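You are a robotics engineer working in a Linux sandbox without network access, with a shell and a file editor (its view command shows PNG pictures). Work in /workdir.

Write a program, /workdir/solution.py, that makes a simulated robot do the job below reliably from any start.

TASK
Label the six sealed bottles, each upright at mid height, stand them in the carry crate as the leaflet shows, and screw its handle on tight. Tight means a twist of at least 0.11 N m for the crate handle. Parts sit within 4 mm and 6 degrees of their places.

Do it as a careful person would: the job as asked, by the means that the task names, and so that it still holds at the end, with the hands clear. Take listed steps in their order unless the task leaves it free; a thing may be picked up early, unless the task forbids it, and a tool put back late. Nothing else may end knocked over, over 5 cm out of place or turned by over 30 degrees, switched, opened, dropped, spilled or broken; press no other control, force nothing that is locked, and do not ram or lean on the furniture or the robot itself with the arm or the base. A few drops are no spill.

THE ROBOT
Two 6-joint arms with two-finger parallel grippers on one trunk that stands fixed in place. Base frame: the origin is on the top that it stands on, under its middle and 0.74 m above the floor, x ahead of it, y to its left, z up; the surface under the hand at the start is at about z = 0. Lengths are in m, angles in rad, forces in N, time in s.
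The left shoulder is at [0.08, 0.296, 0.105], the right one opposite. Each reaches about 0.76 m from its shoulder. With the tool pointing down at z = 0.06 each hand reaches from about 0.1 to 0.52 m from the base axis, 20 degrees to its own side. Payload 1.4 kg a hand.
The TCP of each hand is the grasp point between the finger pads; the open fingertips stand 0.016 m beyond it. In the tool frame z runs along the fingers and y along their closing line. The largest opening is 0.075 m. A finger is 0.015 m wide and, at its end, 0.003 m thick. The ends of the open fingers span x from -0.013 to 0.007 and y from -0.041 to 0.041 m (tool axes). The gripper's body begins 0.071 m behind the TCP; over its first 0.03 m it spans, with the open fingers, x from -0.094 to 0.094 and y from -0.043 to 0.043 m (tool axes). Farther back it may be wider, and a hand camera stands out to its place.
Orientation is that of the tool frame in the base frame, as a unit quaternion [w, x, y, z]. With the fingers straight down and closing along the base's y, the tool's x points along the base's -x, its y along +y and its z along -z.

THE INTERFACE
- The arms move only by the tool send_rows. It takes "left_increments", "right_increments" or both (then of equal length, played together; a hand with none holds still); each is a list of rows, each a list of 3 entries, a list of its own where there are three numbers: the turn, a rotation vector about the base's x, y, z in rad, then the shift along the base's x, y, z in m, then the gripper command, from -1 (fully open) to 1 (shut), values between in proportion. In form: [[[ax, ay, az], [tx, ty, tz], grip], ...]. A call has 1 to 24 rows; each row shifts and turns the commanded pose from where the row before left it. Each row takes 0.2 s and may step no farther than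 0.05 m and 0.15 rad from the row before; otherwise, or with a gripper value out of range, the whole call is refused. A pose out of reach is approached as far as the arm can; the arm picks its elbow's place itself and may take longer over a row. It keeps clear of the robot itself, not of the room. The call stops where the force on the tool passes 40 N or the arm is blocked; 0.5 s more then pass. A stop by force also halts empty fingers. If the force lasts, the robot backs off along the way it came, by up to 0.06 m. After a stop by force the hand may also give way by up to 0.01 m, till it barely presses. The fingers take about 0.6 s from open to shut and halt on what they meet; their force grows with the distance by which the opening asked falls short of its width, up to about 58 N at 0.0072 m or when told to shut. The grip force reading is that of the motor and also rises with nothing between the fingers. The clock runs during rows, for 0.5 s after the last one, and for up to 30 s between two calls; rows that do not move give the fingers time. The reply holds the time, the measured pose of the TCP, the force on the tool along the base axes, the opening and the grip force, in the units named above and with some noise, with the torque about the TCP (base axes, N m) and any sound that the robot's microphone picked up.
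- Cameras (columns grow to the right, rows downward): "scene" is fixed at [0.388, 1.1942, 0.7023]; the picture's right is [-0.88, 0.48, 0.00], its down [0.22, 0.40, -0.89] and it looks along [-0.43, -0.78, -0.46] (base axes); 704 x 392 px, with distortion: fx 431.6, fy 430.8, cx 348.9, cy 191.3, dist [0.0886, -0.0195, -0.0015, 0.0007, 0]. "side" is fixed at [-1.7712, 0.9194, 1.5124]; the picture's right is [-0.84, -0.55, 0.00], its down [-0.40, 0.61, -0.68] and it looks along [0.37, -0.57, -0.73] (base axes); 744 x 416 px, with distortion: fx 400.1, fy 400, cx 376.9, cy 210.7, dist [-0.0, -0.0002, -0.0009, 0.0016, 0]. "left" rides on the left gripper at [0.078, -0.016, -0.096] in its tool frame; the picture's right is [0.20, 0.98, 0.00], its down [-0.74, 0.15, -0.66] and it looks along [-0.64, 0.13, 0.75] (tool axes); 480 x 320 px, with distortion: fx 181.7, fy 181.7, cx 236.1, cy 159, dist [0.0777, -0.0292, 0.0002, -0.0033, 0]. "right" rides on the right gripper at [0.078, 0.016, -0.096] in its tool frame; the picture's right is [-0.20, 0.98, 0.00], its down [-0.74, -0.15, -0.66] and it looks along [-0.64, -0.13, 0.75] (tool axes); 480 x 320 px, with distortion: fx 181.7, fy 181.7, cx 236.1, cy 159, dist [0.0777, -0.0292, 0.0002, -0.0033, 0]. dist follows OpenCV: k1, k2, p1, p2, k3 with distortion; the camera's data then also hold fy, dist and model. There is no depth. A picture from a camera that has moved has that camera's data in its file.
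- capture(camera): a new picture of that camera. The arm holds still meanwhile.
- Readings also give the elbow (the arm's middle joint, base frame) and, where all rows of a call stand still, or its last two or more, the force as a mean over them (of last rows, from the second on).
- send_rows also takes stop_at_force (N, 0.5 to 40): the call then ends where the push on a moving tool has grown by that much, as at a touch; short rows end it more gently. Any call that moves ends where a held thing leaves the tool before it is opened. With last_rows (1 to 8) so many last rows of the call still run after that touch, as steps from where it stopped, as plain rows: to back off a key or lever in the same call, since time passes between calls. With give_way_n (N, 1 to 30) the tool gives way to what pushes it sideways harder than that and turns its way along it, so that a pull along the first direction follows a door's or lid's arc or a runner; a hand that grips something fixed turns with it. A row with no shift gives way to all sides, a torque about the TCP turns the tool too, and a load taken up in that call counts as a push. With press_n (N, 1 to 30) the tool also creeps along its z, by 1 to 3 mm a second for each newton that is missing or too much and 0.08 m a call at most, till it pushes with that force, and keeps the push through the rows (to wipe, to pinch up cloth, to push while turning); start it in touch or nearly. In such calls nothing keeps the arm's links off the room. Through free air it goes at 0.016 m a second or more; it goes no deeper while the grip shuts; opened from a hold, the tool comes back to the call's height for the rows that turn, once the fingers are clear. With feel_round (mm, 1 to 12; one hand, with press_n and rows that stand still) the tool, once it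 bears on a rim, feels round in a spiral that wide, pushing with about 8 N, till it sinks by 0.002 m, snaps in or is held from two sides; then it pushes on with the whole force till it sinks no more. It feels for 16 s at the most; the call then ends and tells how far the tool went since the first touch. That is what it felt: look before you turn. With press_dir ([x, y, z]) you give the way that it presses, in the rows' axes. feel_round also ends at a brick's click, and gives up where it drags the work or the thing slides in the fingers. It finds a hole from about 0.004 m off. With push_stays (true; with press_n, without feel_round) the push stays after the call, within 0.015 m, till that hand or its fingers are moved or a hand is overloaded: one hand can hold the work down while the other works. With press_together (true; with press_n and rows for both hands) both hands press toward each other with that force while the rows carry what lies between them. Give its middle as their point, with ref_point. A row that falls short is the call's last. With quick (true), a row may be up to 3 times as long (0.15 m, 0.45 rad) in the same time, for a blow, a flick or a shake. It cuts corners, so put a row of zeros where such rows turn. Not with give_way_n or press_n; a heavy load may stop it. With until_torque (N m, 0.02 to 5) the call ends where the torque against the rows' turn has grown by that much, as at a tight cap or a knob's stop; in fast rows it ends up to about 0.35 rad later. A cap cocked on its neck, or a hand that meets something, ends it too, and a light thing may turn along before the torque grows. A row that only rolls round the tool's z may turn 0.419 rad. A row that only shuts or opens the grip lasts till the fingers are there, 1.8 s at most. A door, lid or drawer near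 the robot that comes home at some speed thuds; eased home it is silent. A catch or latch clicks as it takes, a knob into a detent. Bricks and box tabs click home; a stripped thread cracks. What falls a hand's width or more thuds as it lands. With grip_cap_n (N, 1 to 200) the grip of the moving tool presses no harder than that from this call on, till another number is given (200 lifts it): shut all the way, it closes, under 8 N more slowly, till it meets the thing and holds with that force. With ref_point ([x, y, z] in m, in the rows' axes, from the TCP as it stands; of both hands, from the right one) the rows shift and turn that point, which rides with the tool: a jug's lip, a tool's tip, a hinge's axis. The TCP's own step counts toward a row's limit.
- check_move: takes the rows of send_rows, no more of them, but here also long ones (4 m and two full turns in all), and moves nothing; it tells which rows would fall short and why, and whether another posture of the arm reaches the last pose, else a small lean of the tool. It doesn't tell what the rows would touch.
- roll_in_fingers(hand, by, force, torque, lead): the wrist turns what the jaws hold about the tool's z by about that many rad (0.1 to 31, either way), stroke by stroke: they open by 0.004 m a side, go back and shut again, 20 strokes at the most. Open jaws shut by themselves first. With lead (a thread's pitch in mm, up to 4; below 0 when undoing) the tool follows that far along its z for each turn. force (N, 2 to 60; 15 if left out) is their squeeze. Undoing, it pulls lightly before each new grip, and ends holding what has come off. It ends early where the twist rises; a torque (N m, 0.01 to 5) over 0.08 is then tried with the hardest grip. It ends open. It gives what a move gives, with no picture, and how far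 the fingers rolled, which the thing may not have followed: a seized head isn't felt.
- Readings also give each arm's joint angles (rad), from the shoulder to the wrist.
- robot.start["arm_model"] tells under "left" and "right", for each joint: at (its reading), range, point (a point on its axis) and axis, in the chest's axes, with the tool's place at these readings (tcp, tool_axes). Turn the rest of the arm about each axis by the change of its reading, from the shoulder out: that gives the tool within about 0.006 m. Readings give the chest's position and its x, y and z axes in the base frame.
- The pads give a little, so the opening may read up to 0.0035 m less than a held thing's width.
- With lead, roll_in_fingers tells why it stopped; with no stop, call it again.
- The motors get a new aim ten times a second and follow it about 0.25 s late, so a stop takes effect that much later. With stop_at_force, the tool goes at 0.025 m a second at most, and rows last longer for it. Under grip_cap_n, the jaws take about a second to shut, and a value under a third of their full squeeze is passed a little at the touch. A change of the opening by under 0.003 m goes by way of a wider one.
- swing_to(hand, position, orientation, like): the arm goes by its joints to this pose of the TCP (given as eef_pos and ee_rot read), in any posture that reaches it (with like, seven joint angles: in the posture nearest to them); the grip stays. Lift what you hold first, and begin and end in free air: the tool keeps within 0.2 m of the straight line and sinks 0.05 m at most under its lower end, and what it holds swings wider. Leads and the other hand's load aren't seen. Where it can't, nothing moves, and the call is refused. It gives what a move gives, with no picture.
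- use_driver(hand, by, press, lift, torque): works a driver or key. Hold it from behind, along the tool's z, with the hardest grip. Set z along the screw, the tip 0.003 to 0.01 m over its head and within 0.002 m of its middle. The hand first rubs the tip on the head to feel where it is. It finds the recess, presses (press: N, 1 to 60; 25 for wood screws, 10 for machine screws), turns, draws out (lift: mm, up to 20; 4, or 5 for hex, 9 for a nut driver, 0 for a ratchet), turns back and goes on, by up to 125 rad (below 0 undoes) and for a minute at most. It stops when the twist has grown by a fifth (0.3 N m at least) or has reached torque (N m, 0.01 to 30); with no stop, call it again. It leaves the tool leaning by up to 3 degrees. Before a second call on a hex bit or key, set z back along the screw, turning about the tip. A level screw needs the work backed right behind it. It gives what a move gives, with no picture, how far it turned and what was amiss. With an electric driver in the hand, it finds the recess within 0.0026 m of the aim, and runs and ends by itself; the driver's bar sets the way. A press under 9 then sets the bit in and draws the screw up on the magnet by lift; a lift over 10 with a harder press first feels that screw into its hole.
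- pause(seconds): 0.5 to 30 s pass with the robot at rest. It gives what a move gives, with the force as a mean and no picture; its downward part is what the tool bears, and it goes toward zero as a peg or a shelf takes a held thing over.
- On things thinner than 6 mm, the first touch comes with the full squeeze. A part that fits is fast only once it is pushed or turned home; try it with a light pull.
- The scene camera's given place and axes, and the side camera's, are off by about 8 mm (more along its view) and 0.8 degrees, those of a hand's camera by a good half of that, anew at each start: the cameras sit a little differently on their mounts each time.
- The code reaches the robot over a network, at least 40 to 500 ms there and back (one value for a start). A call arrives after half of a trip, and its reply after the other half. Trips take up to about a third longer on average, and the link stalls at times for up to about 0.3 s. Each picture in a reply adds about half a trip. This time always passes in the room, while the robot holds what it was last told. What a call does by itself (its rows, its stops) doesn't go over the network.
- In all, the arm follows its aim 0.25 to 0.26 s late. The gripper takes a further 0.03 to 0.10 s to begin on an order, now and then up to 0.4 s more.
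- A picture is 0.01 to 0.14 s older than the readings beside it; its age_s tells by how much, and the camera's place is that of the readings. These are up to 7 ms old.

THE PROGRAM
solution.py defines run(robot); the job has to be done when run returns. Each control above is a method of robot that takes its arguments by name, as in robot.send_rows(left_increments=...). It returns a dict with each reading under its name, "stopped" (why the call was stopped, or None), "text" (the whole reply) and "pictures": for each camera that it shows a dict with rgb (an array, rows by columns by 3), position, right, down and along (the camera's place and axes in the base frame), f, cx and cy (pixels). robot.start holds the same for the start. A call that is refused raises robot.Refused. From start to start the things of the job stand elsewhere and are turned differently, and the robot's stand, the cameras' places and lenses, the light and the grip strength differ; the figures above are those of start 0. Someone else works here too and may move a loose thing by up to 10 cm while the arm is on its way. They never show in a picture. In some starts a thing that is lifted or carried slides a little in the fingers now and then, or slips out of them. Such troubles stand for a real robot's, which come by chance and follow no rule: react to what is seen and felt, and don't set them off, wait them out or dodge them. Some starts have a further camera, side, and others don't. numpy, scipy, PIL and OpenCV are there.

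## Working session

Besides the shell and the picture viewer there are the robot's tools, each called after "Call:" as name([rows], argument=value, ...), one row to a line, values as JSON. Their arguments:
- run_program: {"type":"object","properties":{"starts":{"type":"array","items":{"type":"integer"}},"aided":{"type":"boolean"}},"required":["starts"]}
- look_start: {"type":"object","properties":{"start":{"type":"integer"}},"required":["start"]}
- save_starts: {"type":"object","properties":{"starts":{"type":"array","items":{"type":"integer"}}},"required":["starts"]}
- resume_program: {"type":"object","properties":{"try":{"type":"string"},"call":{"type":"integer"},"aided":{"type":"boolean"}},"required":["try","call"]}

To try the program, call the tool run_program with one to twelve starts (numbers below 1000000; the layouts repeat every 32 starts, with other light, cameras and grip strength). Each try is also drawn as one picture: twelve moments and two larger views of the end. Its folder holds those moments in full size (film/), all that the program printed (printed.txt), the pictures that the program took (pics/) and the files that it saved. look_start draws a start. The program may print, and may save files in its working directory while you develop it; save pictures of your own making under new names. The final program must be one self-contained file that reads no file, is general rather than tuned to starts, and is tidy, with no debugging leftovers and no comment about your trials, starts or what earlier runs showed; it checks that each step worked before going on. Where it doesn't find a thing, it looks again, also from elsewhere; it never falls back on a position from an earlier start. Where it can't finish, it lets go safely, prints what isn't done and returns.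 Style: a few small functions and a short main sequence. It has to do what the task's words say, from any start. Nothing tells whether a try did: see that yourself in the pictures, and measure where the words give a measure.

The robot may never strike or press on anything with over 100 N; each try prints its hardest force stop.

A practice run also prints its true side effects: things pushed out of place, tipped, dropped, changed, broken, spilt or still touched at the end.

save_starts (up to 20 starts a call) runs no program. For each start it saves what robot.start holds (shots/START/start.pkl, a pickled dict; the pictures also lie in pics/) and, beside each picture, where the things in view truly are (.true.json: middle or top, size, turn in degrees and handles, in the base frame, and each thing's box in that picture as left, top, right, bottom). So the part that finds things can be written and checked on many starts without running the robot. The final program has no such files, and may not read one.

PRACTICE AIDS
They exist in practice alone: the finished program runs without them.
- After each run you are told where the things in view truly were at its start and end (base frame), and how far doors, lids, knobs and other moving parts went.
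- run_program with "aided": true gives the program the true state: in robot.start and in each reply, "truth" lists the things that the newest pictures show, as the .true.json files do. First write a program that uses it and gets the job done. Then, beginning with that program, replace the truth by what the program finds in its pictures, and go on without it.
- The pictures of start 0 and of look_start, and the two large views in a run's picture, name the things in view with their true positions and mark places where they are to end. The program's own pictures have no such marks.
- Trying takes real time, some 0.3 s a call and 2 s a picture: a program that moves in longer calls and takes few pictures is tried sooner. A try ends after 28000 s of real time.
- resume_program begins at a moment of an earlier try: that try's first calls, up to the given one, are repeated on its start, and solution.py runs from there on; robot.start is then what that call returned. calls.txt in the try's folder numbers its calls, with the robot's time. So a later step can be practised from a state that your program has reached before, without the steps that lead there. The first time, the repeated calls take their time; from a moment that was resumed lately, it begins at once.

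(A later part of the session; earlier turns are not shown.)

```bash
cd /workdir; cut -c1-200 runs/043_start400055/log.txt | grep -v "share\|views 19" | awk '/^\[2[2-9][0-9] /{p=1} p' | head -120
```

```text
[220 t446] pick_up
   222 fit bottle views 1 move [1.6 0.4 0.3] rot [-0.4  0.   0. ] hits 0.52 err [ 3.9 -1.7] z 79.0 tilt 0 yaw -0.0/-9.0
   224 settle [-0.2 -0.4  0. ] [-0.3 -0.  -0.1] pitch 30
   227 gap 32.0 > 32.0
[227 t462] lay_in_cradle r 0.24 az -25
   229 load [ 3.1  0.6 -3.7] [-0.2  0.1  0. ] err [-1.1  1.7] z 125.0 tilt 25 yaw -62.0/-71.0
   229 fit cradle views 1 move [ 0.9 -0.4  0. ] rot [ 0. -0. -0.] hits 0.53 err [-3.2  0.9] z 18.0 tilt 0 yaw -90.7/-90.0
   231 settle [-0.3 -0.6 -0.3] [-0.1  0.2 -0. ] pitch 4
[236 t485] take_label
   238 fit label views 1 move [3.  1.  7.8] rot [-0.2 -0.2  0.3] hits 0.50 
   241 settle [-0.2  1.2 -0.5] [ 0.2  0.2 -0.1] pitch 29
   246 gap 36.8 > 36.8
[246 t507] set_label r 0.30 az -63
   248 load [-4.9 -0.  -2.6] [ 0.  -1.2 -0. ] err [-2.  -2.8] z 119.0 tilt 1 yaw 179.8/-179.0
   248 fit bottle views 1 move [  2.5 -16.4   0.1] rot [-0.   0.  -1.8] hits 0.52 err [-0.8 -5. ] z 43.0 tilt 90 yaw -92.5/-1.0
   250 settle [-0.2  0.2  0.4] [-0.1 -0.2 -0.1] pitch 28
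[254 t526] press_label r 0.32 az -64
   256 fit bottle views 1 move [ 0.6 -7.2 -0.1] rot [ 0.1 -0.   0.4] hits 0.37 err [-0.3  6.8] z 41.0 tilt 97 yaw 87.9/12.0
   258 settle [ 1.4  0.1 -0.8] [0.2 0.2 0.1] pitch 5
   262 fit bottle views 1 move [-3.8 -6.   1. ] rot [-0.1  0.   1.7] hits 0.45 err [-4.1 -0.2] z 42.0 tilt 91 yaw -90.4/2.0
   262 label None true height 121.0 spin err -61.0 radial 78.5
   262 PRINT setback: the label is not on the bottle
[262 t540] let_go
[264 t544] survey
   offsets [-0.   0.1 -0.9  2.8 -1.1 -2.1] mount [-0.4  4.7  0. ]
   303 label 73.9 true height 79.5 spin err 85.0 radial 111.6
   303 label 77.4 true height 79.5 spin err 1.8 radial 20.8
   303 label 74.0 true height 76.5 spin err 1.9 radial 21.2
   slots 2 strays [array([128., -48.,   8.])] False
[303 t586] inspect_label r 0.35 az -79
   305 fit label views 1 move [5.  5.8 0.1] rot [-0.  -0.  -0.5] hits 0.12 err [-1.  -0.2] z 4.0 tilt 180 yaw -0.5/34.0
   305 fit label views 1 move [2.  4.2 0.3] rot [-0.  -0.   2.7] hits 0.22 err [-4.  -1.8] z 4.0 tilt 180 yaw 17.7/34.0
   305 fit label views 1 move [ 2.6  3.  -0.1] rot [-0. -0.  3.] hits 0.38 err [-3.4 -3. ] z 4.0 tilt 180 yaw 33.0/34.0
   305 fit label views 1 move [0.9 2.4 0.3] rot [-0.  -0.  -0.1] hits 0.20 err [-5.1 -3.6] z 4.0 tilt 180 yaw 44.9/34.0
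   305 fit label views 1 move [0.9 3.4 0. ] rot [-0.  -0.  -0.6] hits 0.10 err [-5.1 -2.6] z 4.0 tilt 180 yaw 59.4/34.0
   305 fit label views 1 move [ 1.   3.2 -0.1] rot [ 0.  0. -0.] hits 0.12 err [-5.  -2.8] z 4.0 tilt 180 yaw 75.0/34.0
   305 fit label views 1 move [ 0.5  0.9 -0.3] rot [0.  0.  1.5] hits 0.12 err [-5.5 -5.1] z 4.0 tilt 180 yaw 91.5/34.0
   305 fit label views 1 move [ 5.9 -0.4  0. ] rot [-0.  -0.   0.9] hits 0.18 err [-0.1 -6.4] z 4.0 tilt 180 yaw 105.9/34.0
   305 fit label views 1 move [ 2.6  0.4 -0.4] rot [ 0. -0.  3.] hits 0.37 err [-3.4 -5.6] z 4.0 tilt 180 yaw 123.0/34.0
   305 fit label views 1 move [ 3.6  2.3 -0. ] rot [ 0.  -0.  -2.2] hits 0.33 err [-2.4 -3.7] z 4.0 tilt 180 yaw 132.8/34.0
   305 fit label views 1 move [ 5.   1.3 -0.3] rot [ 0.   0.  -2.2] hits 0.17 err [-1.  -4.7] z 4.0 tilt 180 yaw 147.8/34.0
   305 fit label views 1 move [ 5.4  5.8 -0. ] rot [ 0.  -0.   0.2] hits 0.17 err [-0.6 -0.2] z 4.0 tilt 180 yaw 165.2/34.0
   305 fit label views 1 move [0.5 2.1 0.1] rot [-0.  -0.   0.6] hits 0.08 err [-5.5 -3.9] z 4.0 tilt 180 yaw -179.4/34.0
   305 fit label views 1 move [6.  1.2 0. ] rot [ 0.  -0.   2.4] hits 0.18 err [-0.  -4.8] z 4.0 tilt 180 yaw -162.6/34.0
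   305 fit label views 1 move [3.9 0.6 0.5] rot [-0.   0.   1.3] hits 0.42 err [-2.1 -5.4] z 4.0 tilt 180 yaw -148.7/34.0
   305 fit label views 1 move [ 3.6 -0.3 -0.1] rot [ 0.  -0.  -5.5] hits 0.28 err [-2.4 -6.3] z 4.0 tilt 180 yaw -140.5/34.0
   305 fit label views 1 move [ 5.9  1.4 -0.1] rot [ 0.  -0.  -0.6] hits 0.10 err [-0.1 -4.6] z 4.0 tilt 180 yaw -120.6/34.0
   305 fit label views 1 move [10.7  6.5 -0.1] rot [ 0.  -0.  -1.2] hits 0.12 err [4.7 0.5] z 4.0 tilt 180 yaw -106.2/34.0
   305 fit label views 1 move [ 1.8  7.1 -0.1] rot [-0.   0.   1.6] hits 0.12 err [-4.2  1.1] z 4.0 tilt 180 yaw -88.4/34.0
   305 fit label views 1 move [ 4.2  5.9 -0. ] rot [-0.  -0.  -0.7] hits 0.17 err [-1.8 -0.1] z 4.0 tilt 180 yaw -75.7/34.0
   305 fit label views 1 move [1.7 1.7 0.4] rot [-0.   0.   3.5] hits 0.45 err [-4.3 -4.3] z 4.0 tilt 180 yaw -56.5/34.0
   305 fit label views 1 move [-0.9  3.  -0. ] rot [ 0.  -0.  -3.8] hits 0.22 err [-6.9 -3. ] z 4.0 tilt 180 yaw -48.8/34.0
   305 fit label views 1 move [-0.8  3.4 -0.1] rot [-0.   0.  -0.3] hits 0.12 err [-6.8 -2.6] z 4.0 tilt 180 yaw -30.3/34.0
   305 fit label views 1 move [ 3.3  3.7 -0. ] rot [ 0.   0.  -0.1] hits 0.07 err [-2.7 -2.3] z 4.0 tilt 180 yaw -15.1/34.0
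   305 read [129.7 -46.3   0.5] False -56.46033117403054 [([0.134, -0.042, 0.004], 180, 34.0)]
[305 t611] shift_label
[305 t611] pinch_label
   307 fit label views 1 move [8.1 4.2 0. ] rot [-0.  -0.  -0.1] hits 0.35 err [ 3.8 -0.2] z 4.0 tilt 180 yaw -56.6/34.0
   310 settle [ 0.2 -0.1  0.9] [ 0.2  0.2 -0. ] pitch 5
   311 sink 0.022 0.0053
   313 settle [0.9 0.2 0.6] [ 0.  -0.1  0.2] pitch 5
   317 PRINT setback: the grip missed
[317 t646] let_go
[319 t650] survey
   offsets [ 0.   0.2  0.1  2.1 -0.9 -1.8] mount [-0.3  5.2  0.2]
   359 label 75.5 true height 79.5 spin err 84.1 radial 111.6
   359 label 76.8 true height 79.5 spin err 1.5 radial 20.8
   359 label 73.0 true height 76.5 spin err 2.0 radial 21.2
   slots 2 strays [array([128., -44.,   8.])] False
[359 t696] inspect_label r 0.35 az -79
   361 fit label views 1 move [4.1 4.1 0.1] rot [-0.  -0.  -0.1] hits 0.12 err [-1.9  2.1] z 4.0 tilt 180 yaw -0.1/34.0
   361 fit label views 1 move [1.  2.  0.2] rot [-0.  -0.   1.9] hits 0.23 err [-5. -0.] z 4.0 tilt 180 yaw 16.9/34.0
   361 fit label views 1 move [1.7 1.  0. ] rot [-0.  -0.   2.2] hits 0.47 err [-4.3 -1. ] z 4.0 tilt 180 yaw 32.2/34.0
   361 fit label views 1 move [ 0.4 -0.1 -0.2] rot [0. 0. 0.] hits 0.13 err [-5.6 -2.1] z 4.0 tilt 180 yaw 45.0/34.0
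   361 fit label views 1 move [-0.3  1.6  0.3] rot [-0.  -0.  -1.7] hits 0.17 err [-6.3 -0.4] z 4.0 tilt 180 yaw 58.3/34.0
   361 fit label views 1 move [2.4 2.4 0.1] rot [-0.  -0.   0.5] hits 0.08 err [-3.6  0.4] z 4.0 tilt 180 yaw 75.5/34.0
   361 fit label views 1 move [ 3.2  0.  -0.1] rot [0.  0.  0.1] hits 0.08 err [-2.8 -2. ] z 4.0 tilt 180 yaw 90.1/34.0
   361 fit label views 1 move [ 3.7 -2.9 -0.2] rot [0. 0. 0.] hits 0.25 err [-2.3 -4.9] z 4.0 tilt 180 yaw 105.0/34.0
   361 fit label views 1 move [ 1.9 -1.5 -0.3] rot [ 0.  -0.   3.1] hits 0.35 err [-4.1 -3.5] z 4.0 tilt 180 yaw 123.1/34.0
   361 fit label views 1 move [ 3.1 -0.5 -0.2] rot [ 0.  -0.  -3.7] hits 0.28 err [-2.9 -2.5] z 4.0 tilt 180 yaw 131.3/34.0
   361 fit label views 1 move [4.3 2.4 0.2] rot [-0.  -0.   0.8] hits 0.15 err [-1.7  0.4] z 4.0 tilt 180 yaw 150.8/34.0
   361 fit label views 1 move [10.7  1.8 -0. ] rot [ 0.  -0.   0.2] hits 0.08 err [ 4.7 -0.2] z 4.0 tilt 180 yaw 165.2/34.0
   361 fit label views 1 move [ 1.9 -4.4  0. ] rot [-0.  -0.   0.1] hits 0.07 err [-4.1 -6.4] z 4.0 tilt 180 yaw -179.9/34.0
   361 fit label views 1 move [ 3.9 -1.1 -0.1] rot [0.  0.  4.6] hits 0.22 err [-2.1 -3.1] z 4.0 tilt 180 yaw -160.4/34.0
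   361 fit label views 1 move [ 3.6 -1.3  0.3] rot [-0.  -0.   3.1] hits 0.38 err [-2.4 -3.3] z 4.0 tilt 180 yaw -146.9/34.0
   361 fit label views 1 move [ 3.  -2.1  0. ] rot [ 0.  -0.  -6.2] hits 0.35 err [-3.  -4.1] z 4.0 tilt 180 yaw -141.2/34.0
   361 fit label views 1 move [6.2 3.1 0. ] rot [-0.   0.  -0.6] hits 0.13 err [0.2 1.1] z 4.0 tilt 180 yaw -120.6/34.0
   361 fit label views 1 move [15.6  4.   0. ] rot [ 0.  -0.  -0.8] hits 0.13 err [9.6 2. ] z 4.0 tilt 180 yaw -105.8/34.0
   361 fit label views 1 move [3.5 6.2 0. ] rot [-0.  -0.  -0.3] hits 0.05 err [-2.5  4.2] z 4.0 tilt 180 yaw -90.3/34.0
   361 fit label views 1 move [ 3.5  3.3 -0.1] rot [-0.   0.   1.2] hits 0.18 err [-2.5  1.3] z 4.0 tilt 180 yaw -73.8/34.0
   361 fit label views 1 move [ 0.7 -0.3  0.5] rot [-0.  0.  3.] hits 0.40 err [-5.3 -2.3] z 4.0 tilt 180 yaw -57.0/34.0
   361 fit label views 1 move [-0.2 -0.1  0.2] rot [-0.  -0.  -5.2] hits 0.27 err [-6.2 -2.1] z 4.0 tilt 180 yaw -50.2/34.0
   361 fit label views 1 move [ 1.   0.7 -0.1] rot [ 0.  -0.  -0.4] hits 0.12 err [-5.  -1.3] z 4.0 tilt 180 yaw -30.4/34.0
   361 fit label views 1 move [-1.7  2.5  0. ] rot [-0.  -0.   0.4] hits 0.05 err [-7.7  0.5] z 4.0 tilt 180 yaw -14.6/34.0
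   361 read [128.7 -44.3   0.5] False -56.95079058501126 [([0.134, -0.042, 0.004], 180, 34.0)]
[361 t720] shift_label
[361 t720] pinch_label
   363 fit label views 1 move [-5.5 -0.8  0.2] rot [-0.   0.   0.3] hits 0.30 err [-10.7  -3.1] z 4.0 tilt 180 yaw -56.7/34.0
   366 settle [0.9 0.2 0.2] [ 0.  -0.1  0.2] pitch 5
   367 sink 0.022 0.0053
   369 settle [-0.6 -0.1  0.9] [-0.1 -0.  -0. ] pitch 5
   374 gap 39.6 > 39.6
   376 load [ 4.5 -0.3  1.2] [ 0.1  1.8 -0. ] err [-2.8 -4.7] z 51.0 tilt 179 yaw 5.5/96.0
   377 settle [ 0.6 -0.2  1. ] [-0.1 -0.2  0.1] pitch 7
[379 t766] turn_over
[379 t766] pinch_label
   381 fit label views 1 move [ 0.8 -3.5  0.1] rot [0.  0.  0.3] hits 0.25 err [-2.5 -7.9] z 4.0 tilt 180 yaw 5.3/96.0
   382 STOP out of reach 
   382 PRINT setback: out of reach
[382 t770] let_go
[384 t773] survey
   offsets [ 0.   0.1 -0.7  2.7 -1.1 -2. ] mount [-0.5  5.1  0.2]
   423 label 75.5 true height 79.5 spin err 84.4 radial 111.6
   423 label 78.5 true height 79.5 spin err 2.0 radial 20.8
   423 label 73.7 true height 76.5 spin err -0.8 radial 21.2
   slots 2 strays [array([108.,  64.,   8.])] False
[423 t816] inspect_label r 0.24 az -79
   425 fit label views 1 move [-2.2 -1.9 -0.3] rot [0.1 0.  0.9] hits 0.27 err [-3.2 -5.9] z 4.0 tilt 180 yaw 0.9/96.0
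   425 fit label views 1 move [ 0.1 -1.  -0.1] rot [0.  0.  0.7] hits 0.30 err [-0.9 -5. ] z 4.0 tilt 180 yaw 15.7/96.0
   425 fit label views 1 move [-0.3  0.   0.1] rot [ 0.   0.  -2.2] hits 0.18 err [-1.3 -4. ] z 4.0 tilt 180 yaw 27.8/96.0
```

```bash
cd /workdir; ls; wc -l src/*
```

```text
dev
pics
runs
shots
solution.py
src
src_bak_038
src_bak_042
src_bak_043
start0
tmp
   161 src/a_base.py
   148 src/b_shapes.py
   256 src/c_vision.py
   200 src/d_search.py
   291 src/e_motion.py
   274 src/f_survey.py
   230 src/g_bottles.py
   128 src/h_labels.py
   134 src/i_fallen.py
    75 src/j_steps.py
   131 src/k_crate.py
   211 src/l_handle.py
    74 src/m_main.py
  2313 total
```

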